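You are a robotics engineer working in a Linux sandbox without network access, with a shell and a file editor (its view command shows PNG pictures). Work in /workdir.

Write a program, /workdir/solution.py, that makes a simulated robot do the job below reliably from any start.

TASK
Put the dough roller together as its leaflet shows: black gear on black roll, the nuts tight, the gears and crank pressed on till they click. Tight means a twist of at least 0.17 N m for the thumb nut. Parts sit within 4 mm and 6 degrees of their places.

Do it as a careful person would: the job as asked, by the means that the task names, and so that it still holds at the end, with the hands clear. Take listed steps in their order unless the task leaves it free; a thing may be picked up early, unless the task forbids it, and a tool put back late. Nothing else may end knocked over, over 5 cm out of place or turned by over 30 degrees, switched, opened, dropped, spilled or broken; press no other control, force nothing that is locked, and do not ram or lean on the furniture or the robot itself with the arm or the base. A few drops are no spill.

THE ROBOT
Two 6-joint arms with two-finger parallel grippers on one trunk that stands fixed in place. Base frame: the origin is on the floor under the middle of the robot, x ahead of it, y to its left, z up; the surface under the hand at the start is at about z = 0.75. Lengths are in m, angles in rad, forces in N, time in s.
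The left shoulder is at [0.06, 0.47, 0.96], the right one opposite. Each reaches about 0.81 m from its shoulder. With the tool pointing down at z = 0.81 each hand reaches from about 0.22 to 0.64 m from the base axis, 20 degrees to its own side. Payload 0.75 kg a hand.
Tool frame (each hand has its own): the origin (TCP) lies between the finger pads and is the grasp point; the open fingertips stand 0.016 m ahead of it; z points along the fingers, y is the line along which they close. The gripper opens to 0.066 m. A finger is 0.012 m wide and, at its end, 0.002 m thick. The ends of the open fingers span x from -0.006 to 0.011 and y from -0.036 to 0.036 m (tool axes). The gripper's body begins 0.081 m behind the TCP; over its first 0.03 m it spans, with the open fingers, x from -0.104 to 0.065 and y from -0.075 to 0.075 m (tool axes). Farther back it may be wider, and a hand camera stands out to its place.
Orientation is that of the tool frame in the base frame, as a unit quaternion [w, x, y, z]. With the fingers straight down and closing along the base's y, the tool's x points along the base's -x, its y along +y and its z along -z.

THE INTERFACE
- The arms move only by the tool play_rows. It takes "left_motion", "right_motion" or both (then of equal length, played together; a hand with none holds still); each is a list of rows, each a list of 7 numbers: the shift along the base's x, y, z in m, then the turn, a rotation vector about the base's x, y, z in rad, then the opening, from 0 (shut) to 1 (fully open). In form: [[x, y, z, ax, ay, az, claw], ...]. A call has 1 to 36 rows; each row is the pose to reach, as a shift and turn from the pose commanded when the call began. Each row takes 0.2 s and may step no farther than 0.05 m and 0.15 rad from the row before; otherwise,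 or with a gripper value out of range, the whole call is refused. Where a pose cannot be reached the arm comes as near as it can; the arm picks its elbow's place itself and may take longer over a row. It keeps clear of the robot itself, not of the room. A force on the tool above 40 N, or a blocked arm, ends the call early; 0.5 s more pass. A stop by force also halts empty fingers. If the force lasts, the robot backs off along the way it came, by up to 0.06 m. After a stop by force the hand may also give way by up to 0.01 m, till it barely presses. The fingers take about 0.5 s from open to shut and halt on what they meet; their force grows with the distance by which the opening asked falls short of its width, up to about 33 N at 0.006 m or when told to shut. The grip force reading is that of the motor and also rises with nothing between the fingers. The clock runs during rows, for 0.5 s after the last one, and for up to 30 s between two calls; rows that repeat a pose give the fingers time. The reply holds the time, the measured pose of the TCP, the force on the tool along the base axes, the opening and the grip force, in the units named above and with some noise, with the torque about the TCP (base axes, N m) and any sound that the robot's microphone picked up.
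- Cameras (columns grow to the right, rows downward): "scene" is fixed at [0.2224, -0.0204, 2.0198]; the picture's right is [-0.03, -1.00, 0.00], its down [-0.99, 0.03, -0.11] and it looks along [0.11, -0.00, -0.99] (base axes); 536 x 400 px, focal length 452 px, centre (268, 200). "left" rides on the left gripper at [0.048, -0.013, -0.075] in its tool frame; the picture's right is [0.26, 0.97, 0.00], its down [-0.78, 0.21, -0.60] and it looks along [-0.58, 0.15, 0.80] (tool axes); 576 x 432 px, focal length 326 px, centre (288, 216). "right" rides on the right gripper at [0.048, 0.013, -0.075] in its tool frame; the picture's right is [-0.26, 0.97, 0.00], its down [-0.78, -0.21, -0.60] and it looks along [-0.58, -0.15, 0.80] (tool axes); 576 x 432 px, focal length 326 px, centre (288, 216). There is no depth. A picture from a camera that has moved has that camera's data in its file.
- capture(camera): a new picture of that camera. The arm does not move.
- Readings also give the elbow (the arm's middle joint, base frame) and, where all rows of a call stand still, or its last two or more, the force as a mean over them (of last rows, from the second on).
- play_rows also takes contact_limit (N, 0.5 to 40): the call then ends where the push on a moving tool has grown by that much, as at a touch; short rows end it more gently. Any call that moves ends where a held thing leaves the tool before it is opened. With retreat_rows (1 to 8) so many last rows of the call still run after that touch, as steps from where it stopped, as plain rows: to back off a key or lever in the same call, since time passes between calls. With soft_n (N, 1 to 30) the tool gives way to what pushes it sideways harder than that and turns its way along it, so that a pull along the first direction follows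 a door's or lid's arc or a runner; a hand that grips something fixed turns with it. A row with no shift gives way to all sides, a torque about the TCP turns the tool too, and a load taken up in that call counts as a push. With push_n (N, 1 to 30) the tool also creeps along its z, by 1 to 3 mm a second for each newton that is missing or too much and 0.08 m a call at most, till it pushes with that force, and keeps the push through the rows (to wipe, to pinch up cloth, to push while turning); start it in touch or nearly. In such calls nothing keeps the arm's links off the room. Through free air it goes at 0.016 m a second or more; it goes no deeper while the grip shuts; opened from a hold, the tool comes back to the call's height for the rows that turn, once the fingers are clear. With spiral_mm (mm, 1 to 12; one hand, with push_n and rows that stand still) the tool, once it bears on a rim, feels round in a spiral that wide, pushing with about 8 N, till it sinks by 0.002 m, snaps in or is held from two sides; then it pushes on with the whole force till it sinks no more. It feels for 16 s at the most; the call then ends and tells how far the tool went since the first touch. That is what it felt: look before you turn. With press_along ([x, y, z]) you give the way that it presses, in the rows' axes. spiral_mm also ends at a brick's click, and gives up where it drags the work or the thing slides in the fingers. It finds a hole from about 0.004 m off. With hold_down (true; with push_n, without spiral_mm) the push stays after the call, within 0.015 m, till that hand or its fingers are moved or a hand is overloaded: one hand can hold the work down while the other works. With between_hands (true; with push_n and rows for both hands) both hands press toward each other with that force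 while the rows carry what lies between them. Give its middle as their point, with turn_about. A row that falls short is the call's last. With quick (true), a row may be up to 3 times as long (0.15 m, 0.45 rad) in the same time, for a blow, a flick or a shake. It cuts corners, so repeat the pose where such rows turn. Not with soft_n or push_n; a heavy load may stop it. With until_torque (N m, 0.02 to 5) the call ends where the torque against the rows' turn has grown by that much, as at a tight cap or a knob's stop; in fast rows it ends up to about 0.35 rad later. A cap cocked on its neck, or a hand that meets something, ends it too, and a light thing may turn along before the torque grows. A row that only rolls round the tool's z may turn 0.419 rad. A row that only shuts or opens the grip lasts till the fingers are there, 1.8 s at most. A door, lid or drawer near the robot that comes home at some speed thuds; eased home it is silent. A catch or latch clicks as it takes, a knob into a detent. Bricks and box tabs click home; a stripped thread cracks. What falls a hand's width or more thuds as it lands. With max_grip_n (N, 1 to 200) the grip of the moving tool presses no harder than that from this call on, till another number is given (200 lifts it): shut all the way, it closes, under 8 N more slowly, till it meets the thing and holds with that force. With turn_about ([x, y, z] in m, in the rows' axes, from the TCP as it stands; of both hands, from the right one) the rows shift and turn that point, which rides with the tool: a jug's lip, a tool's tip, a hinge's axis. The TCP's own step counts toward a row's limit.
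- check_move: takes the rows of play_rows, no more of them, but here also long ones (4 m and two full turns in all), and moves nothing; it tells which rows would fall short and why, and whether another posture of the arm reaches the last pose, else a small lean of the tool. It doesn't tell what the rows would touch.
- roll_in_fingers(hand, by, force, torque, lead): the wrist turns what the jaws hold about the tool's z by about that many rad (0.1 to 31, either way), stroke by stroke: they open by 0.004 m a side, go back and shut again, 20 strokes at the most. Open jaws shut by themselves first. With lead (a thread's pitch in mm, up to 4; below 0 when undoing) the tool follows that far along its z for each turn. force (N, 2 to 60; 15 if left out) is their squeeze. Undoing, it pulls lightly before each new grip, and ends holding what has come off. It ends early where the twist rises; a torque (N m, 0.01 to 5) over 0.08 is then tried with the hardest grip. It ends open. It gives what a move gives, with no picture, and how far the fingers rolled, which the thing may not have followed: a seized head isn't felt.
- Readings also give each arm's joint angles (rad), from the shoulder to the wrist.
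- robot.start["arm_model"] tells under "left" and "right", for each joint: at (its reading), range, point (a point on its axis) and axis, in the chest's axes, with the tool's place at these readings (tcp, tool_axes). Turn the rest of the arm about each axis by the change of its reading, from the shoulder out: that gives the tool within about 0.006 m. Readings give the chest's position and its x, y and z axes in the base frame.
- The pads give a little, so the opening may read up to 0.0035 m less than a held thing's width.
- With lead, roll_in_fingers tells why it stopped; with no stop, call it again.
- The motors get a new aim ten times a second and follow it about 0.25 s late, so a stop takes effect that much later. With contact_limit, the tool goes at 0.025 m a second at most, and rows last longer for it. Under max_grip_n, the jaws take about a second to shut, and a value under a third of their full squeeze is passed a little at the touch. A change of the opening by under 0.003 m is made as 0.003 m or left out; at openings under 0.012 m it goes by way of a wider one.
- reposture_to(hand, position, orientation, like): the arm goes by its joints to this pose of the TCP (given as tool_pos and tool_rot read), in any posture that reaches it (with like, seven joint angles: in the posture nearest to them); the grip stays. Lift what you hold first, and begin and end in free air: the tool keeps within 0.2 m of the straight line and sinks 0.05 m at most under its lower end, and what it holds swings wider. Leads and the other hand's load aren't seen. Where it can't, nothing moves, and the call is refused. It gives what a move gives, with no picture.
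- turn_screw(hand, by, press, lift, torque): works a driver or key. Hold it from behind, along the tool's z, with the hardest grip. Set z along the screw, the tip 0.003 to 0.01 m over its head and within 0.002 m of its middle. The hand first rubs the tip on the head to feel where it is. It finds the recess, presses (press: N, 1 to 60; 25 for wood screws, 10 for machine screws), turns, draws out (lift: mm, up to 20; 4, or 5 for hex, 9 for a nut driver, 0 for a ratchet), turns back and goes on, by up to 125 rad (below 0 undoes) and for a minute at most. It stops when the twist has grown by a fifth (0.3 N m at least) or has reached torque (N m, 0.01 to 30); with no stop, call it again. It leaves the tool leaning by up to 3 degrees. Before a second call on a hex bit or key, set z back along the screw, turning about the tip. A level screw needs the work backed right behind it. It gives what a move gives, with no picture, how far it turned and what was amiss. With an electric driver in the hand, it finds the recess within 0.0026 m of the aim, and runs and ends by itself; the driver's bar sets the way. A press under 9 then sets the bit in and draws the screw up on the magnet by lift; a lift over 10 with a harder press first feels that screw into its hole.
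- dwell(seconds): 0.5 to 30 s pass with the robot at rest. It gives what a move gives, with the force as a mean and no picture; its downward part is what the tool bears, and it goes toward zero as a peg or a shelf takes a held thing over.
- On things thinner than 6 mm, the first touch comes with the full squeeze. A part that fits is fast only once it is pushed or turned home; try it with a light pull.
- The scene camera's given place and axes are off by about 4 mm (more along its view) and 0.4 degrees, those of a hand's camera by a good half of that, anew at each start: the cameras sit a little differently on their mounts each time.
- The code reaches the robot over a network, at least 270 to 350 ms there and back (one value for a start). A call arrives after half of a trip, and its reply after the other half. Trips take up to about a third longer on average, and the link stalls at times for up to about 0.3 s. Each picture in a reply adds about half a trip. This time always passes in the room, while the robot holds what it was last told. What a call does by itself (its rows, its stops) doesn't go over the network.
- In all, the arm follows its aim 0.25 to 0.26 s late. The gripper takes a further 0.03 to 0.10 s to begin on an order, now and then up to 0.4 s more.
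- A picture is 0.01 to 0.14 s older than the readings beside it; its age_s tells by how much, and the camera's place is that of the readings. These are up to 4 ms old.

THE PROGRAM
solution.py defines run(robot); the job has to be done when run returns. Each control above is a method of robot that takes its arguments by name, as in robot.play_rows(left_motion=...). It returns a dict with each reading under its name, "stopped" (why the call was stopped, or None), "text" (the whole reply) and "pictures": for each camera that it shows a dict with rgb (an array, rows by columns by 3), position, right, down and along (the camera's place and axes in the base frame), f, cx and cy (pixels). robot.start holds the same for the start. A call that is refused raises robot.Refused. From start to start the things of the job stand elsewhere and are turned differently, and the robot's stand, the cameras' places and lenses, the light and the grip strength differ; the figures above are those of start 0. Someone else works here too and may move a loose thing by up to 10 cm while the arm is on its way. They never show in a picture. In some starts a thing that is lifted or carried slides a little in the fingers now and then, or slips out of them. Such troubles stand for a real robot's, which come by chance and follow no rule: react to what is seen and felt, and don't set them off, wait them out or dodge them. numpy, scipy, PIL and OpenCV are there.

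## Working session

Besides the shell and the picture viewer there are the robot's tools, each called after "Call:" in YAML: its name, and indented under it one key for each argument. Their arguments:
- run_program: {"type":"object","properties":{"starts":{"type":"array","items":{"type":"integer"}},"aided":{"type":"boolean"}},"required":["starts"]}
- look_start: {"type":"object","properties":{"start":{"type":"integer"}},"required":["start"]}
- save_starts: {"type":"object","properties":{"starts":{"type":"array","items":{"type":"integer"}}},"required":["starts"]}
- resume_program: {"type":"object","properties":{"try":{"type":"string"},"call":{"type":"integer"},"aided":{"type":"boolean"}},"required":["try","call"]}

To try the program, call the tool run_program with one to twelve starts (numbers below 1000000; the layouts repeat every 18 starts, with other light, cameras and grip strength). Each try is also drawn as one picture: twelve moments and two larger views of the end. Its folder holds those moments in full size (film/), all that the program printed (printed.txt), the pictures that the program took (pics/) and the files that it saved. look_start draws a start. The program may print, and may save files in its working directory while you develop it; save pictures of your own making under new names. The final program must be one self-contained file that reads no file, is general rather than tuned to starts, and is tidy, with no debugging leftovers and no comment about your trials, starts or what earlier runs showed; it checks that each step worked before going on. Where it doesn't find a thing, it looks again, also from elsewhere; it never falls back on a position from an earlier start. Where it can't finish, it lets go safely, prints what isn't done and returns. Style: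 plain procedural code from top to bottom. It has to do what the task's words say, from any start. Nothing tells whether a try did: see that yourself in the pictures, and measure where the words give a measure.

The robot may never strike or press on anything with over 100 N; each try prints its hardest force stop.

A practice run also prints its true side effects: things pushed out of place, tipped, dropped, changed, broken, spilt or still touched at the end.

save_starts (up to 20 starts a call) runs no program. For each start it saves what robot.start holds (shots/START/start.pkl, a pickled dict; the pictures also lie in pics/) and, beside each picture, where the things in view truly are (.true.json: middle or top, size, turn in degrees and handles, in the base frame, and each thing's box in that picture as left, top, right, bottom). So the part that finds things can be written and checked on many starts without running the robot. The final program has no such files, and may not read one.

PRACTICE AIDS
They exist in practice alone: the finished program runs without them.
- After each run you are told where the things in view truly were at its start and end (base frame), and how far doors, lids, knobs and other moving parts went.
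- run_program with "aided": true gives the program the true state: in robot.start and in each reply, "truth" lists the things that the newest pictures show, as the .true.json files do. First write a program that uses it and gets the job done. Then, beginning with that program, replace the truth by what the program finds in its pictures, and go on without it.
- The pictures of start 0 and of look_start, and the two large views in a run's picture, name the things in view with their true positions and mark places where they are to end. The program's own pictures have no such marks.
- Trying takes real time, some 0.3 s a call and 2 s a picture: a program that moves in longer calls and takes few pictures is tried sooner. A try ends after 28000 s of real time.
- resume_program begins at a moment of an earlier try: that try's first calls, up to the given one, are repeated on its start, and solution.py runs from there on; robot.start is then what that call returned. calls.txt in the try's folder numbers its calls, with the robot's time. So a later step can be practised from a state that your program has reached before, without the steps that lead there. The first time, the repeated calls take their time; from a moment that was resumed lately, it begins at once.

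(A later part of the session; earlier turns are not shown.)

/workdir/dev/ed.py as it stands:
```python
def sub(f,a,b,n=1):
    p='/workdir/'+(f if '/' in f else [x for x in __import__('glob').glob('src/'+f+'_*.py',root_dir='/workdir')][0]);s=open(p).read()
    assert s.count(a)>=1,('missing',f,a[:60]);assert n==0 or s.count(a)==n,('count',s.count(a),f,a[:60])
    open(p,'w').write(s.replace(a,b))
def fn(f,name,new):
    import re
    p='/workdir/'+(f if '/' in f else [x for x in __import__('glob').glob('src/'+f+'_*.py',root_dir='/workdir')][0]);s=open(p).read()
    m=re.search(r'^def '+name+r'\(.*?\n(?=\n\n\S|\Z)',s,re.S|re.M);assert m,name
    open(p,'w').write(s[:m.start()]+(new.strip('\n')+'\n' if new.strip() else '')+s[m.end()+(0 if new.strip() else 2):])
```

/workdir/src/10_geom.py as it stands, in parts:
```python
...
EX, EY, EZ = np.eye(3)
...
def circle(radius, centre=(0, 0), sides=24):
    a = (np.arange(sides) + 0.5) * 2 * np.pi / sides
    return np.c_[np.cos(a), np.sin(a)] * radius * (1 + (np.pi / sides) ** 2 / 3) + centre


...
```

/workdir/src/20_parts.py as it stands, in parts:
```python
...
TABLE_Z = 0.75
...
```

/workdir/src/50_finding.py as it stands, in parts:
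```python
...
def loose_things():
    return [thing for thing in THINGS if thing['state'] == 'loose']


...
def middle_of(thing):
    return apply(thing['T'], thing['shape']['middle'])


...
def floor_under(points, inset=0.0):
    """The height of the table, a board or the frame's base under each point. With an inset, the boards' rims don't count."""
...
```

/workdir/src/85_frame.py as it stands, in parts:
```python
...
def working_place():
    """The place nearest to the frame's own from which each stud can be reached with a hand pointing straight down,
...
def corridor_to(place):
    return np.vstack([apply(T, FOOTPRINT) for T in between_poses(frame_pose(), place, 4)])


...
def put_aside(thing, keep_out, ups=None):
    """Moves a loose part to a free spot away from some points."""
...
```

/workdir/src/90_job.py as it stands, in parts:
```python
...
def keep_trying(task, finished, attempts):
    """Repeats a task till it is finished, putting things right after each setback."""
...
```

```bash
cd /workdir && cat src/85_frame.py src/90_job.py
```

```text
# ---------------------------------------------------------------- bringing the frame within reach

STUDS = np.array([(x, y, 0.114) for x in (-0.0701, 0.0701) for y in (-0.0441, 0.0441)])
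FOOTPRINT = np.array([(x, y, 0) for x in np.linspace(-0.125, 0.125, 26) for y in np.linspace(-0.075, 0.075, 16)])


def working_place():
    """The place nearest to the frame's own from which each stud can be reached with a hand pointing straight down,
    and which leaves room for a hand between the frame and the robot."""
    T = frame_pose()
    xs, ys, yaws = np.meshgrid(np.arange(TABLE['near'] + 0.06, T[0, 3] + 0.005, 0.005), T[1, 3] + np.arange(-0.09, 0.091, 0.005),
                               np.arctan2(T[1, 0], T[0, 0]) + np.radians(np.arange(-12, 12.1, 2)))
    places = poses(np.c_[xs.ravel(), ys.ravel(), np.full(xs.size, T[2, 3])], turns(2, yaws.ravel()))

    def placed(points):
        return points @ np.swapaxes(places[:, :3, :3], 1, 2) + places[:, None, :3, 3]
    reach = np.min([norm(placed(STUDS)[..., :2] - arm['shoulder'][:2]) for arm in ARMS.values()], 0).max(1)
    outline = placed(FOOTPRINT[[0, 7, 15, -16, -8, -1]])
    cost = norm(places[:, :3, 3] - T[:3, 3]) + 0.1 * np.abs(yaws.ravel() + np.pi / 2) + 300 * np.maximum(reach - 0.555, 0) ** 2
    cost += 3 * np.maximum(TABLE['near'] + 0.004 - outline[..., 0].min(1), 0) + 2 * np.maximum(0.39 - xs.ravel(), 0)
    for board in things_named('rack board', 'gear board'):
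        gaps = (np.abs(apply(inv(board['T']), outline)[..., :2]) - board['shape']['solids'][0].max((0, 1))[:2]).max(-1).min(1)
        cost += 30 * np.maximum(0.012 - gaps, 0)
    return places[cost.argmin()]


def between_poses(A, B, count):
    return np.array([nudged(A, difference(B, A) * share) for share in np.linspace(0, 1, count)])


def corridor_to(place):
    return np.vstack([apply(T, FOOTPRINT) for T in between_poses(frame_pose(), place, 4)])


def frame_holds(place):
    """A grasp on the frame for each hand that suits the whole way to the place, with the hands clear of each other."""
    frame = things_named('frame')[0]
    cloud, stops, options = obstacles(frame), between_poses(frame['T'], place, 3), []
    for arm in ARMS.values():
        options.append([])
        for grasp in grasps_of(frame['shape']):
            stances = [stance(arm, T @ grasp['tools'][0], grasp, -0.002 * EZ, cloud) for T in stops]
            if all(q is not None for _, q in stances) and np.abs(stances[0][1] - stances[-1][1]).max() < 1.5:
                qs = np.array([q for _, q in stances])
                options[-1].append(dict(arm=arm, grasp=grasp, q=qs[0], cost=grasp['cost'] + np.mean([cost for cost, _ in stances]),
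                                        balls=arm_balls(arm, qs + joint_error(arm, qs))))
    pairs = [(a, b) for a in options[0] for b in options[1] if a['grasp']['point'][0] < 0 < b['grasp']['point'][0]
             and (norm(a['balls'][0][:, :, None] - b['balls'][0][:, None]) - a['balls'][1] - a['balls'][1][:, None]).min() > 0.015]
    if not pairs:
        raise Setback('no way to hold the frame')
    return min(pairs, key=lambda pair: pair[0]['cost'] + pair[1]['cost'])


def put_aside(thing, keep_out, ups=None):
    """Moves a loose part to a free spot away from some points."""
    inspect(thing)
    grasps, cloud = grasps_of(thing['shape']), obstacles(thing)
    start, goal = site(thing['T'], way_out(thing), grasps), staging(thing['shape'], grasps, cloud, keep_out, ups)
    holds = cheapest_way(start, None, goal, grasps, cloud)[1]
    if not holds:
        return push_free(thing)
    pick(thing, holds[0])
    set_down(holds[0]['arm'], holds[1])


def drag(holds, place):
    """Slides the frame to a place with both hands."""
    frame, arms = things_named('frame')[0], [hold['arm'] for hold in holds]
    for arm, hold in zip(arms, holds):
        arm['claw'] = hold['grasp']['opening'] / OPEN
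        on_frame = hold['grasp']['tools'][0]
        travel(arm, straight(arm, backed(frame['T'] @ on_frame, STAND_OFF), 0.02, hold['q'])[-1])
        tool = frame_seen(look(arm['hand'])) @ on_frame
        glide(arm, backed(tool, 0.02), within=0.0015)
        glide(arm, tool, 0.005, 0.002)
    if all([grip(arm, hold['grasp']) for arm, hold in zip(arms, holds)]):
        start, lead = frame['T'], np.zeros(6)
        seats = [inv(start) @ tool_of(arm) for arm in arms]
        before = np.array([apply(tool_of(arm), (0, 0, 0.01)) for arm in arms])
        for _ in range(12):
            change = difference(place, frame['T'])
            note('  drag', change * [1000, 1000, 1000, 57, 57, 57], lead[:3] * 1000, [NOW['read'][h + '_contact_force'] for h in ARMS])  #dev
            if norm(change[:2]) < 0.003 and abs(change[5]) < 0.025:
                break
            goal = nudged(frame['T'], change * min(1, 0.05 / norm(change[:2])))
            stops = between_poses(frame['T'], nudged(goal, lead), 12)[1:]
            paths = {arm['hand']: aims_along(arm, [nearest_posture(arm, T @ on_frame, arm['q']) for T in stops])[0] for arm, on_frame in zip(arms, seats)}
            stopped = play(paths)['stopped']
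            after = np.array([apply(tool_of(arm), (0, 0, 0.01)) for arm in arms])
            spin = np.cross(unit(before[1] - before[0]), unit(after[1] - after[0]))[2]
            frame['T'] = nudged(start, np.r_[(after - before).mean(0) * (1, 1, 0), 0, 0, np.arcsin(spin)], before.mean(0))
            lead = np.clip(lead + 0.8 * difference(goal, frame['T']), -np.array([0.025, 0.015, 0, 0, 0, 0.1]), [0.025, 0.015, 0, 0, 0, 0.1])
            if stopped:
                break
        play({arm['hand']: [resting_aim(arm, arm['q'])] * 2 for arm in arms})
    for arm, hold in zip(arms, holds):
        let_go(arm, hold['grasp']['opening'])


def refit_frame():
    """Measures the frame anew with both hands' cameras and adds the pictures to their calibration."""
    frame, views = things_named('frame')[0], []
    for arm in ARMS.values():
        views += close_views(arm, apply(frame['T'], STUDS * (1, 1, 0.6)), 3, ())
    shifts = [difference(view['T'] @ sighting['in_camera'], frame['T']) for view in views for sighting in sight_frame(frame, view)]
    if not shifts:
        frame['lost'] = True
        raise Setback('the frame is not where it was')
    move_frame(nudged(frame['T'], np.median(shifts, 0)))
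    for reaches in ((8, 6, 4, 3), (4, 3, 2)):
        found = fit(views, frame['shape'], frame['T'], belief(LYING_FLAT), reaches, all_but(frame), 3)
        move_frame(found['T'])
        new = sightings_of(frame, views, found)
        calibrate(SIGHTINGS + new, views)
    note('frame refit', found['edges'], np.array([s['misfit'] for s in new]), truth_error(frame['shape'], frame['T']))  #dev
    SIGHTINGS.extend(new)


def forget_frame():
    """What was seen of the frame so far still calibrates the arms, but no longer tells where the frame is."""
    frame = things_named('frame')[0]
    before = dict(frame)
    SIGHTINGS[:] = [dict(s, thing=before) if s['thing'] is frame else s for s in SIGHTINGS]


def find_frame_again():
    for arm in ARMS.values():
        park(arm)
    forget_frame()
    scene = look('scene')
    move_frame(find_landmark(scene, 'frame', clues([scene], KINDS['frame'], 1, (), 0.07)[0], 0.06, 44)['T'])
    THINGS.pop()
    refit_frame()


def bring_frame_near():
    """Clears one part out of the frame's way or, once that is done or can't be done, drags the frame.
    Parts that lie against it may come along, so they are looked at afterwards."""
    place = working_place()
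    corridor = corridor_to(place)
    for thing in lying_on(corridor[:, :2], 0.012):
        if apply(inv(frame_pose()), middle_of(thing))[1] < 0.06 and thing.get('in the way', 0) < 3:
            thing['in the way'] = thing.get('in the way', 0) + 1
            return put_aside(thing, np.vstack([corridor + shift for shift in (0.03 * EY, -0.03 * EY, -0.08 * EX)]))
    holds, riders = frame_holds(place), lying_on(corridor[:, :2], 0.008)
    forget_frame()
    drag(holds, place)
    refit_frame()
    for thing in riders:
        inspect(thing)


# ---------------------------------------------------------------- the job

def easiest_part(steps):
    """The part to fetch next for one of these seats; one that was left half in comes first."""
    name = steps[0]['name']
    for step in steps:
        if step['thing']:
            return step['thing']
    if not any(thing['state'] == 'loose' for thing in things_named(name)):
        take_stock(look_round(), 0.3)
    things = [thing for thing in things_named(name) if thing['state'] == 'loose']
    if not things:
        raise Setback(f'no {name} is to be seen')
    return things[0] if len(things) == 1 else min(things, key=lambda thing: min(plan(thing, steps)['cost'], 30) + thing.get('setbacks', 0))


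def lying_on(points, margin, *ignored):
    """The loose parts that come within a margin of some points."""
    tree = cKDTree(points)
    return [thing for thing in loose_things() if not thing.get('started') and all(thing is not other for other in ignored)
            and tree.query(apply(thing['T'], cloud_of(thing['shape']))[:, :points.shape[1]])[0].min() < margin]


def is_overturned(thing):
    name, ups = thing['shape']['name'], twins_of(thing['shape'])[:, :3, :3] @ thing['T'][2, :3]
    return name in TOPPLES and np.max(ups @ np.transpose(STANDS[name])) < 0.7


def make_room(thing, steps):
    """Moves aside a loose part that keeps the hand from this one or from its seat; failing that, rights this one or slides it on."""
    spots, moved = [middle_of(thing)] + [(frame_pose() @ step['T'])[:3, 3] for step in steps], thing.setdefault('moved for it', [])
    others = [other for other in loose_things() if other is not thing and moved.count(id(other)) < 2]
    others = sorted(others, key=lambda other: norm(spots - middle_of(other)).min())[:4]
    if plan(thing, steps, others)['cost'] == np.inf:
        return put_aside(thing, apply(frame_pose(), FOOTPRINT), TOPPLES[thing['shape']['name']]) if is_overturned(thing) else push_free(thing)
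    for ignored in [[other] for other in others] + [others[:count] for count in range(2, len(others) + 1)]:
        way = plan(thing, steps, ignored)
        if way['cost'] < np.inf:
            moved.append(id(ignored[-1]))
            spots = np.array(spots + [middle_of(ignored[-1]), apply(way['end']['T'], thing['shape']['middle'])])
            disc = np.vstack([circle(radius) for radius in (0.01, 0.035, 0.06)])
            return put_aside(ignored[-1], (spots[:, None] + np.c_[disc, np.zeros(len(disc))]).reshape(-1, 3))


def review(arm, step, home):
    """Looks how a part sits that was let go at its seat; home tells whether it was felt to get there.
    The step may be done, the part may be left on its way in, which marks it as started, or it lies loose."""
    thing, name = step['thing'], step['name']
    offset = None if name in PRESSED and home else check_seat(arm, thing, step)
    if offset is None and name in FASTENED and home:
        offset, thing['T'] = np.zeros(6), frame_pose() @ step['T']
    if offset is None:
        thing['started'] = False
    elif (home or name in PRESSED and thing['mounted twice']) and is_seated(step, offset):
        step['done'], thing['state'], thing['started'] = True, 'fixed', False
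    elif name in FASTENED:
        thing['started'] = norm(np.cross(offset[:3], step['way'])) < 0.004 and -offset[:3] @ step['way'] < step['entry'] - 0.003
    else:
        thing['started'] = name in ('tray', 'cover') and norm(offset[:3]) < 0.015


def mount(arm, hold, step):
    """Puts the held part into its seat, lets go and checks it."""
    thing, name, started = arm['held'], step['name'], arm['held'].get('started')
    if started:
        place = aligned(thing['shape'], step['T'], inv(frame_pose()) @ thing['T'])
    else:
        place = inv(frame_pose()) @ hold['T']
        come_before(arm, hold, place, step)
    thing['way'] = frame_pose()[:3, :3] @ step['way'] * (step['entry'] + 0.015)
    home = drive_home(arm, *start_in(arm, place, step, started), name)
    step['thing'], thing['started'], thing['mounted twice'] = thing, name in FASTENED, started
    let_go(arm, thing['grasp']['opening'])
    if name == 'crank':
        call('dwell', seconds=25)
    review(arm, step, home)


def work_on(steps):
    """One carry toward filling one of some seats for the same kind of part."""
    thing = easiest_part(steps)
    for other in lying_on(apply(frame_pose() @ steps[0]['T'], cloud_of(thing['shape'])), 0.003, thing, *things_named(steps[0]['name']))[:1]:
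        return put_aside(other, apply(frame_pose(), FOOTPRINT))
    if thing.get('started'):
        steps = [step for step in steps if step['thing'] is thing]
        if thing.pop('setbacks', 0):
            return review(nearer_arm(middle_of(thing)), steps[0], False)
    else:
        inspect(thing)
    way = plan(thing, steps)
    note('PLAN', steps[0]['name'], round(float(way['cost']), 1), *(way['cost'] < np.inf and (way['start']['arm']['hand'], way['start']['grasp']['point'] * 1000, way['start']['tool'][:3, 2], way['end']['tool'][:3, 2], way['step'] and way['step']['T'][:2, 3] * 1000) or ()))  #dev
    if way['cost'] == np.inf and thing.get('started'):
        raise Setback(f"no way to take hold of the {steps[0]['name']} again")
    if way['cost'] == np.inf:
        return make_room(thing, steps)
    thing['setbacks'] = thing.get('setbacks', 0) + 1
    if thing['setbacks'] % 3 == 0 and 'way' not in thing and thing['shape']['round_about'] is None:
        return push_free(thing)
    arm, step = way['start']['arm'], way['step']
    pick(thing, way['start'])
    thing['setbacks'] = 0
    for other in steps:
        other['thing'] = thing if thing.get('started') else None
    if not step:
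        way['start']['grasp']['cost'] += 0.2
        return set_down(arm, way['end'])
    keep(cam='state', state=state(), call=NOW['calls'], tag='picked')  #dev
    try:
        mount(arm, way['end'], step)
    except Setback:
        if arm['held']:
            thing['grasp']['cost'] += 0.5
            thing['tolls'] = thing.get('tolls', 0) + 1.5 * (np.array(HANDS) == arm['hand'])[:, None]
        raise
    note('STEP', step['name'], 'done' if step['done'] else 'NOT DONE')  #dev
    keep(cam='state', state=state(), call=NOW['calls'], tag=step['name'])  #dev


def withdraw(arm):
    """Takes a hand out of a tight spot: a held part back along its way in, an empty hand back along its fingers."""
    thing = arm['held']
    if thing and not thing.get('started'):
        way, qs = way_out(thing), [arm['q']]
        for distance in np.arange(0.005, norm(way) + 0.04, 0.005):
            try:
                qs.append(nearest_posture(arm, shifted(tool_of(arm), -unit(way) * distance), qs[-1]))
            except Setback:
                break
        tight = np.flatnonzero(clearance(arm, qs, arm['width'], obstacles()) < 0.008)
        if len(tight) and len(qs) > 1:
            follow(arm, qs[1:tight[-1] + 3])
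    elif thing or arm['claw'] == 0 or clearance(arm, arm['q'], arm['width'], obstacles())[0] < 0.004:
        let_go(arm, max(arm['width'] + 0.008, 0.02))


def recover():
    """After a setback: frees both hands and, if need be, finds the frame again."""
    for thing in things_named('tray', 'cover'):
        thing['started'] = False
    for arm in ARMS.values():
        for remedy in (check_grip, withdraw, lambda arm: arm['held'] and put_down(arm)):
            try:
                remedy(arm)
            except TROUBLES:
                note('RECOVERY SETBACK', trouble())  #dev
                continue
    if things_named('frame')[0].get('lost'):
        find_frame_again()
        things_named('frame')[0]['lost'] = False


def keep_trying(task, finished, attempts):
    """Repeats a task till it is finished, putting things right after each setback."""
    troubled = False
    for _ in range(attempts):
        try:
            if troubled:
                recover()
            if finished():
                break
            troubled = any(arm['held'] for arm in ARMS.values())
            if not troubled:
                task()
        except TROUBLES:
            note('SETBACK', trouble())  #dev
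            troubled = True
    return finished()


def assemble():
    for name in dict.fromkeys(step['name'] for step in STEPS):
        steps = [step for step in STEPS if step['name'] == name]
        if not keep_trying(lambda: work_on([step for step in steps if not step['done']]), lambda: all(step['done'] for step in steps), 18 + 6 * len(steps)):
            return


def first_views():
    """The pictures of the survey, which is made anew if the frame or a board is not found."""
    for _ in range(3):
        try:
            return survey()
        except TROUBLES:
            THINGS.clear()
    raise Setback('the frame and the boards are not to be seen')


def get_ready():
    views = first_views()
    if take_stock(views, 0.45):
        take_stock(views + look_round(), 0.3)
    keep(cam='state', state=state(), call=NOW['calls'], tag='surveyed')  #dev
    keep_trying(bring_frame_near, lambda: norm(working_place()[:3, 3] - frame_pose()[:3, 3]) < 0.009, 12)
    keep(cam='state', state=state(), call=NOW['calls'], tag='ready')  #dev


def clear_hands():
    for _ in range(2):
        recover()
    for arm in ARMS.values():
        park(arm)


def run(robot):
    LINK['robot'] = robot
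    set_up_arms(robot.start)
    try:
        get_ready()
        assemble()
        clear_hands()
    except TROUBLES as trouble:
        print(f'Stopped: {trouble}.')
    missing = [step['name'] for step in STEPS if not step['done']]
    print('Not done: ' + ', '.join(missing) if missing else 'The dough roller is put together.')
```

```bash
cd /workdir && grep -n "def floor_under" -A12 src/*.py && grep -n "def circle" -A5 src/*.py && cat src/70_grasps.py src/72_planning.py
```

```text
src/50_finding.py:30:def floor_under(points, inset=0.0):
src/50_finding.py-31-    """The height of the table, a board or the frame's base under each point. With an inset, the boards' rims don't count."""
src/50_finding.py-32-    height = np.full(np.shape(points)[:-1], TABLE_Z)
src/50_finding.py-33-    for thing in things_named('rack board', 'gear board', 'frame'):
src/50_finding.py-34-        corner = thing['shape']['solids'][0].max((0, 1))
src/50_finding.py-35-        height[np.all(np.abs(apply(inv(thing['T']), points)[..., :2]) < corner[:2] - inset, -1)] = TABLE_Z + corner[2]
src/50_finding.py-36-    return height
src/50_finding.py-37-
src/50_finding.py-38-
src/50_finding.py-39-def heights_of(points):
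src/50_finding.py-40-    """How high the points of a lying thing are over what it lies on. One that seems to cut into a board's rim lies beside it."""
src/50_finding.py-41-    heights = points[:, 2] - floor_under(points)
src/50_finding.py-42-    return np.where(heights < -0.003, points[:, 2] - floor_under(points, 0.004), heights)
src/10_geom.py:73:def circle(radius, centre=(0, 0), sides=24):
src/10_geom.py-74-    a = (np.arange(sides) + 0.5) * 2 * np.pi / sides
src/10_geom.py-75-    return np.c_[np.cos(a), np.sin(a)] * radius * (1 + (np.pi / sides) ** 2 / 3) + centre
src/10_geom.py-76-
src/10_geom.py-77-
src/10_geom.py-78-def rod(axis, radius, start, end, centre=(0, 0), end_radius=None, sides=24):


# ---------------------------------------------------------------- how the parts are held and where they go

def pinch(point, axis, width, bites=(7,), cost=0.0, slack=6, pad=2.5, towards=None, spins=range(0, 360, 15), firm=True):
    """Two facing spots on a part, in mm. bites: how far the fingertips may reach past them; slack: the room beside each open finger;
    spins: by how many degrees about the axis the fingers may point away from the direction towards; firm: fit for mounting."""
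    axis = unit(axis)
    z = np.cross(EX if abs(axis[0]) < 0.9 else EY, axis) if towards is None else towards
    return dict(point=np.array(point) * MM, axis=axis, width=width * MM, bites=np.array(bites) * MM, cost=cost, pad=pad * MM, firm=firm,
                opening=np.clip(width + 2 * slack, 13, 66) * MM, turns=np.c_[np.cross(axis, z), axis, z] @ turns(1, np.radians(spins)))


def across_x(degrees):
    return np.array([0, np.cos(np.radians(degrees)), np.sin(np.radians(degrees))])


ROLL_PINCHES = [pinch((x, 0, 0), EY, 30, (7, 4), abs(x) / 12, 4) for x in (3, -12, 18)]
GEAR_PINCHES = [pinch((20.3, 0, 0), EY, 20.7, (5, 3), 0, 4), pinch((6, 0, 0), EY, 34, (6,), 1.5, 4), pinch((12.1, 0, 0), EX, 24.2, (7,), 2)]
PINCHES = {
    'frame': [pinch((x, y, 82), EY, 24.8, (8,)) for x in (-70.1, 70.1) for y in (-42.6, 42.6)] + [pinch((x, 0, 58), EX, 15.8, (8,), 0.3) for x in (-70.1, 70.1)],
    'tray': [pinch((x, 60.5, 12), across_x(-5), 4.2, (7, 4), abs(x) / 30, 5) for x in (0, -12, 12, -28, 28)]
            + [pinch((45.5, y, 12), across_x(-5)[[1, 0, 2]], 4.2, (7, 4), abs(y) / 30, 5) for y in (0, -30, 30)],
    'block': [pinch((0, 0, 18), EX, 23, (9, 5)), pinch((0, 22, 9), EX, 23, (6,), 1.2), pinch((0, 0, 13), EZ, 26, (7,), 0.5), pinch((0, 25, 13), EZ, 26, (7,), 1.2)]
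             + [pinch((x, 0, 22), EY, 59.2, (4, 2), 1.2) for x in (0, 2)],
    'drive roll': ROLL_PINCHES,
    'idler roll': ROLL_PINCHES,
    'bar': [pinch((0, 0, 15), EX, 12, (4.8, 2.5)), pinch((0, 0, 16), EY, 40, (5, 3), 0.5), pinch((3, 0, 18), EY, 40, (5, 3), 0.7), pinch((0, 0, 10), EZ, 20, (5,), 0.8), pinch((0, 32, 4), EX, 16, (3,), 1.5)],
    'nut': [pinch((0, 0, 11), EY, 24, (7, 4), 0, 5, 0), pinch((0, 0, 8.5), EZ, 17, (6,), 0.8)],
    'white gear': GEAR_PINCHES,
    'black gear': GEAR_PINCHES,
    'cover': [pinch((1, 0, 108), EY, 11.4, (8, 4), 0.6), pinch((1, 0, 108), EX, 20, (8, 4))]
             + [pinch((-7, y, z), EY, 2.5, (6,), 1.5) for y in (-37.75, 37.75) for z in (4, 50)] + [pinch((0, y, 60), EX, 31.4, (8,), 1.5) for y in (-36, 36)]
             + [pinch((14, y, 55), EY, width, (6,), 1.2, 3) for y, width in ((-31.15, 15.7), (15.4, 47.2))],
    'crank': [pinch((15.5, 0, 0), across_x(a), 19.8, (6, 4), 0, 5) for a in range(0, 180, 15)]
             + [pinch((x, 0, -52), across_x(a), 19.2, (6,), 1.5, 5) for a in range(0, 180, 45) for x in (22, 42)] + [pinch((7.25, 0, -26), EX, 4.5, (4,), 1.5)],
    'guard': [pinch((x, 12, 54), EY, 27.9, (9,), abs(x) / 40) for x in (0, -30, 30)] + [pinch((x, 0, 36), EY, 3.8, (8,), 1) for x in (-42, 42)]
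             + [pinch((x, 15, 54), EZ, 4, (5, 2), 0.5 + abs(x) / 60, 4) for x in (0, -44, 44)]
             + [pinch((x, y, z), across_x(a), width, (0, -1.2), cost + abs(x) / 30 + abs(spin) / 6, 4, 2.5, across_x(a - 90), [spin], spin == 0)
                for x in (0, -20, 20) for spin in (-15, 0, 15) for y, z, a, width, cost in ((7.35, 27.65, 78, 58, 1.5), (11.5, 27.4, 70, 60.8, 1))]
             + [pinch((x, 11.5, 27.4), across_x(70), 60.8, (bite,), 3.5 + abs(x) / 30, 4, 2.5, across_x(-20), (spin, -spin), False)
                for x in (0, -20, 20, -35, 35) for spin, bite in ((28, -2.5), (39, -3.5), (50, -5))]
             + [pinch((x, 18.3, 54), EZ, 4, (0,), 3, 4, 3.2, EY, (38, -38), False) for x in (49.3, -49.3)],
    'chute': [pinch((x, y, 54.2 + 0.522 * (y + 25.2)), EX, 2.5, (4.5, 2.5), abs(y) / 40) for x in (-51.45, 51.45) for y in (-15, 3, 21)]
             + [pinch((x, 0, 12), EY, 3.6, (7,), 1 + abs(x) / 60) for x in (0, -45, 45)]
             + [pinch((0, y, 44.2 + 0.522 * (y + 25.2)), across_x(117.6), 2.7, (7,), 0.5) for y in (-17, 23)]}


def twins_of(shape):
    """The turns that leave a shape looking the same."""
    if shape['round_about'] is not None:
        return poses(np.zeros(3), turns(int(shape['round_about'].argmax()), np.radians(np.arange(0, 360, 15))))
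    return poses(np.zeros(3), turns(2, np.radians([0, 180] if shape['twofold'] else [0])))


def grasps_of(shape):
    """All grasps in which the gripper fits round a shape; 'tools' holds the tool's pose in the shape's axes for each twin."""
    if 'grasps' not in shape:
        shape['grasps'], points, known = [], np.vstack([shape['edge'], shape['skin'][::2]]), set()
        for spot in PINCHES[shape['name']]:
            for R in np.vstack([spot['turns'], spot['turns'] * (-1, -1, 1)]):
                for rank, bite in enumerate(spot['bites']):
                    tools = twins_of(shape) @ pose(spot['point'] - R @ (spot['pad'], 0, TIP - bite), R)
                    keys = {tuple(np.round(tool.ravel() * 2000 + 0.123)) for tool in tools}
                    if not keys & known:
                        known |= keys
                        held = apply(inv(tools[0]), points)
                        if hand_gap(held, spot['width']).min() > -0.0007 and hand_gap(np.vstack([held, held[::3] + 0.015 * EZ]), spot['opening']).min() > 0.0012:
                            shape['grasps'].append(dict(spot, tools=tools, cost=spot['cost'] + 0.3 * rank))
    return shape['grasps']


def seat(name, place, entry, way=-EZ):
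    """A part's place in the frame's axes, the way it goes in and how far before its place it first meets something (mm)."""
    return dict(name=name, T=pose(np.array(place) * MM), entry=entry * MM, way=way, thing=None, done=False, checks=0)


STEPS = ([seat('tray', (0, 0, 11.5), 77)] + [seat('block', (x, 0, 66), 26) for x in (-70.1, 70.1)]
         + [seat('idler roll', (0, 15.5, 84), 20), seat('drive roll', (0, -15.5, 84), 20)] + [seat('bar', (x, 0, 92), 22) for x in (-70.1, 70.1)]
         + [seat('nut', (x, y, 100), 14) for x, y in ((70.1, 44.1), (-70.1, -44.1), (-70.1, 44.1), (70.1, -44.1))]
         + [seat('black gear', (87, 15.5, 84), 22.5, -EX), seat('white gear', (87, -15.5, 84), 50.5, -EX), seat('cover', (98.6, 0, 11.5), 106),
            seat('crank', (117, -15.5, 84), 20.5, -EX), seat('guard', (0, -46.1, 60.5), 27.5), seat('chute', (0, 46.1, 60.5), 27.5)])
PRESSED = ('black gear', 'white gear', 'crank')
FASTENED = PRESSED + ('nut',)


def frame_pose():
    return things_named('frame')[0]['T']


# ---------------------------------------------------------------- planning who carries a part, and by way of where

HANDS = ('left', 'right')
STAND_OFF = 0.045
HOP_COST = 3.0
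STANDS = {'drive roll': (), 'idler roll': (), 'white gear': (EX, -EX, EZ), 'black gear': (EX, -EX, EZ), 'block': (EZ, EX, EY), 'nut': (EZ, EX),
          'bar': (EZ, EX), 'cover': (EZ, EX, -EX), 'guard': KINDS['guard']['rests'][:1], 'chute': KINDS['chute']['rests'][:2]}
# An overturned part is set down askew, with one of these directions up, and falls from there into a pose in which it stands.
TOPPLES = {'guard': unit([(0.35, -0.25, 0.9), (-0.35, -0.25, 0.9), (0, -0.87, -0.5)]), 'bar': unit([(0.77, 0, -0.64)])}


def backed(tool, distance):
    return shifted(tool, -distance * tool[:3, 2])


def posture_cost(q):
    """Postures are poor with the elbow stretched, the wrist straight or a joint near its end."""
    ends = np.minimum(q - LOW, HIGH - q)[..., 3:].min(-1)
    cost = (12 * np.maximum(0.9 - q[..., 2], 0) ** 2 + 10 * np.maximum(0.6 - np.abs(q[..., 4]), 0) ** 2 + 20 * np.maximum(0.35 - ends, 0) ** 2
            + 100 * np.maximum(q[..., 1] - HIGH[1] + 0.12, 0) ** 2 + 0.3 * (np.abs(q[..., 3]) > 1.9))
    return np.where((q[..., 2] > 0.45) & (np.abs(q[..., 4]) > 0.22) & (ends > 0.1), cost, np.inf)


def lean_cost(tools, way):
    return 0.8 * (1 - tools[..., :3, 2] @ unit(way))


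def stance(arm, tool, grasp, way, cloud, stand_off=STAND_OFF, caution=1):
    """The cost and posture of holding a part that comes or leaves along the way, with room for the open hand to come and go."""
    tools = np.array([tool, backed(tool, stand_off / 3), backed(tool, stand_off), shifted(tool, -way / 2), shifted(tool, -way)])
    gap = hand_room(tools[:1], grasp['opening'], cloud, 0.006)[0]
    if gap < 0.0008:
        return np.inf, None
    qs = postures(arm, tools)
    costs = np.where(np.abs(qs - qs[0]).max((0, 2)) < 0.8, posture_cost(qs[0]), np.inf)
    costs[~((qs[..., 2] > 0.38) & (qs[..., 4] * np.sign(qs[0, :, 4]) > 0.15)).all(0)] = np.inf
    for k in np.argsort(costs):
        if costs[k] < np.inf and arm_room(arm, qs[:, k], True).min() > 0.008:
            gap = min(gap, hand_room(tools[1:3], grasp['opening'], cloud, 0.006).min(), hand_room(tools[[0, 3, 4]], grasp['width'], cloud, 0.006).min())
            if gap > 0.0008:
                return lean_cost(tool, way) + caution * (costs[k] + 0.08 * max(5 - gap / MM, 0) ** 2), qs[0, k]
    return np.inf, None


def site(places, way, grasps, extra=0.0, caution=1):
    """Some poses of a part, with a first, hopeful cost for each hand, grasp and twin. With caution, awkward holds cost more."""
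    places, tools = np.reshape(places, (-1, 4, 4)), np.array([grasp['tools'] for grasp in grasps])
    costs = np.full((len(places), 2) + tools.shape[:2], np.inf, np.float32)
    corners = np.c_[hand_points(0.013)[[0, 1, 2, 3, 4, 5, 6, 7] + list(range(48, 84))], np.ones(44)]
    for k, T in enumerate(places):
        placed = T @ tools
        fits = (placed[..., 2, :] @ corners.T).min(-1) > TABLE_Z - 0.003
        for h, hand in enumerate(HANDS):
            near = fits & (norm(placed[..., :3, :] @ (0, 0, -0.2, 1) - ARMS[hand]['shoulder']) < 0.603)
            if near.any():
                costs[k, h][near] = caution * posture_cost(postures(ARMS[hand], placed[near])).min(1) + lean_cost(placed[near], way)
    extra = np.zeros(len(places)) + extra
    costs += extra[:, None, None, None]
    return dict(places=places, way=way, extra=extra, costs=costs, least=costs.min(3), known={}, stand_off=STAND_OFF, caution=caution, surcharge=0)


def free_spots(radius, cloud, keep_out):
    """Flat, free spots for a thing of this size: some near each arm and some that both may reach. Also how tight each is."""
    cells = MAP[::3, ::3].reshape(-1, 3).astype(float)
    ring = cells[:, None] + np.c_[circle(radius + 0.004, sides=8), np.zeros(8)]
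    floors = floor_under(ring)
    cells[:, 2] = floors[:, 0]
    freedom = np.minimum(cKDTree(np.vstack([cloud, keep_out])[:, :2]).query(cells[:, :2])[0] - radius, room_gap(cells + 0.1 * EZ) - radius)
    good = (np.ptp(floors, axis=1) == 0) & (cells[:, 2] < BOARD_Z + 0.001) & on_table(cells, radius + 0.012) & (freedom > 0.006)
    good &= room_gap(ring + 0.02 * EZ).min(1) > 0.004
    cells, tightness = cells[good], np.maximum(1 - freedom[good] / 0.05, 0)
    left, right = (norm(cells - ARMS[hand]['shoulder'] * (1, 1, 0) - cells * EZ) for hand in HANDS)
    chosen = []
    for distance, count in ((np.abs(left - 0.45), 3), (np.abs(right - 0.45), 3), (np.maximum(left, right), 4), (left + right + np.maximum(left - 0.57, 0) * 3, 2),
                            (left + right + np.maximum(right - 0.57, 0) * 3, 2)):
        merits = -distance - 0.08 * tightness ** 2
        for _ in range(count if len(cells) else 0):
            for k in chosen:
                merits[norm(cells - cells[k]) < 0.05] = -np.inf
            chosen += [merits.argmax()] * int(merits.max() > -np.inf)
    return cells[chosen], tightness[chosen]


def staging(shape, grasps, cloud, keep_out=np.zeros((0, 3)), ups=None):
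    """Poses in which a part may be put down for a while: those in which it stands firmly, or with the given directions up."""
    places, extra = [], []
    for up in STANDS.get(shape['name'], shape['rests']) if ups is None else ups:
        corners = (shape['corners'] - shape['middle']) @ upright_turn(up).T
        turning = shape['round_about'] is None or abs(up @ shape['round_about']) < 0.9
        yaws = turns(2, np.radians(np.arange(0, 180 if shape['twofold'] and up[2] > 0.9 else 360, 30 if turning else 360)))
        for spot, tightness in zip(*free_spots(norm(corners[:, :2]).max(), cloud, keep_out)):
            for R in yaws @ upright_turn(up):
                places.append(pose(spot - corners[:, 2].min() * EZ - R @ shape['middle'], R))
                extra.append(0.3 * tightness)
    return site(places, -0.04 * EZ, grasps, np.array(extra), 3)


def settle(where, k, h, g, grasps, cloud):
    """Checks the best twin of a hopeful entry in full. Returns the cost, the tool's pose and the posture once it has stood the check."""
    twin = where['costs'][k, h, g].argmin()
    if (k, h, g, twin) in where['known']:
        return where['known'][k, h, g, twin]
    tool = where['places'][k] @ grasps[g]['tools'][twin]
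    cost, q = stance(ARMS[HANDS[h]], tool, grasps[g], where['way'], nearby(cloud, tool[None, :3, 3], 0.27), where['stand_off'], where['caution'])
    where['known'][k, h, g, twin] = dict(tool=tool, q=q, T=tool @ inv(grasps[g]['tools'][0]), arm=ARMS[HANDS[h]], grasp=grasps[g], place=k)
    where['costs'][k, h, g, twin] = cost + where['extra'][k]
    where['least'][k, h, g] = where['costs'][k, h, g].min()
    return None


def cheapest_way(start, between, goal, grasps, cloud):
    """The cheapest chain of holds from the start to the goal, through up to three places between. Returns its cost and its holds."""
    own = np.array([grasp['cost'] for grasp in grasps], np.float32)
    for _ in range(3000):
        onward, resting = [goal['least'].min(0, initial=np.inf) + goal['surcharge'] + own], []
        for _ in range(3 if between and len(between['places']) else 0):
            resting.append((between['least'] + onward[-1]).min((1, 2)))
            onward.append((between['least'] + resting[-1][:, None, None]).min(0) + own + HOP_COST)
        totals = start['least'].min(0) + np.array(onward)
        hops, h, g = np.unravel_index(totals.argmin(), totals.shape)
        if totals.min() == np.inf:
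            break
        entries = [(start, start['least'][:, h, g].argmin(), h, g)]
        for level in range(hops - 1, -1, -1):
            k = (between['least'][:, h, g] + resting[level]).argmin()
            entries.append((between, k, h, g))
            h, g = np.unravel_index((between['least'][k] + onward[level]).argmin(), onward[level].shape)
            entries.append((between, k, h, g))
        entries.append((goal, goal['least'][:, h, g].argmin(), h, g))
        holds = [settle(*entry, grasps, cloud) for entry in entries]
        if all(holds):
            return totals.min(), holds
    return np.inf, None


def is_along_stud(grasp):
    return grasp['tools'][0][2, 2] < -0.99


def seat_site(thing, steps, grasps):
    """Some seats for one kind of part as a goal. A hand that has failed there pays a toll. The crank may go on turned about its shaft.
    A nut that is held askew can only be set on its stud, to be taken anew from above."""
    step, places = steps[0], frame_pose() @ np.array([step['T'] for step in steps])
    angles = np.radians(np.arange(-120, 121, 15)) if step['name'] == 'crank' else np.zeros(1)
    way = frame_pose()[:3, :3] @ step['way'] * (step['entry'] + 0.015)
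    goal = site(places @ poses(np.zeros(3), turns(0, angles)), way, grasps, 0.5 * np.abs(angles))
    surcharge = np.where([grasp['firm'] for grasp in grasps], 0, np.inf)
    if step['name'] == 'nut':
        surcharge = np.where([is_along_stud(grasp) for grasp in grasps], 0, np.inf if thing.get('started') else HOP_COST - 0.5)
    return dict(goal, surcharge=surcharge + thing.get('tolls', 0), stand_off=STAND_OFF * (0.2 if step['name'] == 'guard' else 1))


def plan(thing, steps, ignored=()):
    """The first carry toward one of some seats: the holds at its start and end, and the step if the end is that step's seat."""
    grasps, cloud = grasps_of(thing['shape']), obstacles(thing, *ignored)
    start, goal = site(thing['T'], way_out(thing), grasps), seat_site(thing, steps, grasps)
    cost, holds = cheapest_way(start, None, goal, grasps, cloud)
    if cost > HOP_COST + 1.5 and not thing.get('started'):
        cost, holds = cheapest_way(start, staging(thing['shape'], grasps, cloud), goal, grasps, cloud)
    if not holds:
        return dict(cost=np.inf)
    return dict(cost=cost, start=holds[0], end=holds[1], step=steps[holds[1]['place'] % len(steps)] if len(holds) == 2 else None)


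def way_out(thing):
    """The way along which a part came to where it is: back along it the part comes free. A started part is only eased."""
    way = thing.get('way', -0.045 * EZ)
    return unit(way) * (1e-4 if thing['shape']['name'] in FASTENED else 0.011) if thing.get('started') else way
```

```bash
cd /workdir && ls runs | tail -20; ls runs/037_start1028 runs/037_start1033; cat dev/full.py; cat dev/tw.sh
```

```text
036_start1023
036_start1024
036_start1025
036_start1038
036_start1056
037_start1027
037_start1028
037_start1029
037_start1030
037_start1031
037_start1033
037_start1036
037_start1039
037_start1040
037_start1043
037_start1074
037_start1092
038_start1028
039_start1028
040_start1028
runs/037_start1028:
calls.txt
film.png
printed.txt
solution.py
trace.txt

runs/037_start1033:
calls.txt
film.png
printed.txt
solution.py
trace.txt
def experiment(robot):
    if 'BLOB' not in globals(): get_ready()
    for name in dict.fromkeys(step['name'] for step in STEPS):
        steps = [step for step in STEPS if step['name'] == name]
        if not keep_trying(lambda: work_on([step for step in steps if not step['done']]), lambda: all(step['done'] for step in steps) or NOW['clock'] > 4700, 14 + 3 * len(steps)):
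            note('GIVEN UP', name)
            if name in ('block', 'idler roll', 'drive roll', 'bar') or any(arm['held'] for arm in ARMS.values()): break
    for arm in ARMS.values(): park(arm)
    print('not done', [step['name'] for step in STEPS if not step['done']], round(NOW['clock']))
#!/bin/bash
# tw.sh RUN START a b [exclude regex] [width]: trace window
f=$(printf "/workdir/runs/%03d_start%s/trace.txt" $1 $2)
awk -F'[][ ]' -v a=$3 -v b=$4 '$2>=a && $2<=b' $f | sed -E 's/ [0-9]+s cpu[0-9]+ p[0-9]+//; s/ +/ /g; s/\[ /[/g; s/array//g; s/-0\. /0 /g; s/([0-9]\.[0-9])[0-9]+( |\])/\1\2/g' | grep -vE "${5:-line_up}" | cut -c1-${6:-150}
```

```bash
cd /workdir && cp -r src bak/src_c19a && python3 - <<'E'
import sys; sys.path.insert(0,'/workdir/dev')
from ed import *
sub('90','''def get_ready():
''','''def teetering():
    """The tall parts that stand at a board's rim, from where a jolt of the board would throw them."""
    ring = np.c_[circle(0.016, sides=8), np.zeros(8)]
    return [thing for thing in loose_things() if middle_of(thing)[2] > TABLE_Z + 0.05 and np.ptp(floor_under(middle_of(thing) + ring)) > 0]


def get_ready():
''')
sub('90','''    keep_trying(bring_frame_near,''','''    keep_trying(lambda: put_aside(teetering()[0], room_for_dragging(corridor_to(working_place()))), lambda: not teetering(), 3)
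    keep_trying(bring_frame_near,''')
sub('85','''def frame_holds(place):''','''def room_for_dragging(corridor):
    return np.vstack([corridor + shift for shift in (0.03 * EY, -0.03 * EY, -0.08 * EX)])


def frame_holds(place):''')
sub('85','''np.vstack([corridor + shift for shift in (0.03 * EY, -0.03 * EY, -0.08 * EX)]))
    holds''','''room_for_dragging(corridor))
    holds''')
E
grep -n room_for_dragging src/*.py; dev/tw.sh 37 1033 1615 1660 "XXXX" 200
```

```text
src/85_frame.py:37:def room_for_dragging(corridor):
src/85_frame.py:150:            return put_aside(thing, room_for_dragging(corridor))
src/90_job.py:200:    keep_trying(lambda: put_aside(teetering()[0], room_for_dragging(corridor_to(working_place()))), lambda: not teetering(), 3)
[1617] twist 0.3 0.618
[1623] frame 0.7 0.7 [242 398] [0.6 2.7 0.1 0.1 0.1 0.3]
[1623] seat 0.3 0.5 [150 153] [0.3 0.4 -0.1 3.3 -1.2 0. ] truth (([-0.2, 0.1, -0.5]), 0, None)
[1623] STEP nut done
[1627] inspect black gear 0.6 at [448. -465. 776.] up [0 0.0 1. ]
[1627] PLAN black gear 1.9 right [20.3 0. 0. ] [-0.1 0.2 -0.9] [-0.0 0.2 -0.9] [87. 15.5]
[1629] sight 0.6 190 [-0.5 1.0 1.1]
[1631] sight 0.6 206 [-0.1 1.2 1.2]
[1633] line_up 2 0.27
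[1635] at grasp [0.6 -0.1 -0.6] 
[1636] grip 18.8 of 20.7
[1638] held 0.6 0.6 [132] 1 [-1.6 -0.0 -0.8 0.0 -0.0 0.1] [-1.5 -0.6 -0.3 0.4 0.9 1.6] 18.8
[1641] held 0.5 0.5 [132] 11 [-1.6 -0.0 -0.9 0.0 -0.0 0.1] [-1.6 -0.8 -0.6 0.5 0.3 2.0] 18.8
[1641] frame 0.6 0.6 [334] [0.2 1.9 0.7 0.2 -0.2 0.2]
[1643] play_rows stopped in row 3 (right hand): the force on the tool passed its limit at 40 N (the readings are from after the stop); the commanded pose is now the measured one stopped in row 3 (righ
[1643] SETBACK stopped: stopped in row 3 (right hand): the force on the tool passed its limit at 40 N (the readings are from after the stop); the commanded pose is now the measured one
[1647] held 0.6 0.6 [130] 1 [-1.6 -0.1 -0.8 0.0 0.0 0.1] [-1.5 -0.5 -0.2 0.3 1.2 1.2] 18.5
[1649] down 0.0 [0.1 0.0 3.2]
[1657] inspect black gear 0.7 at [507. -531. 768.] up [0. 0.0 1. ] err [3. 6. 3.] tilt 90
[1657] PLAN black gear 3.3 right [20.3 0. 0. ] [-0.2 -0.0 -0.9] [0.2 0.2 -0.9] [87. 15.5]
[1660] sight 0.6 191 [-0.1 0.0 -0.2]
```

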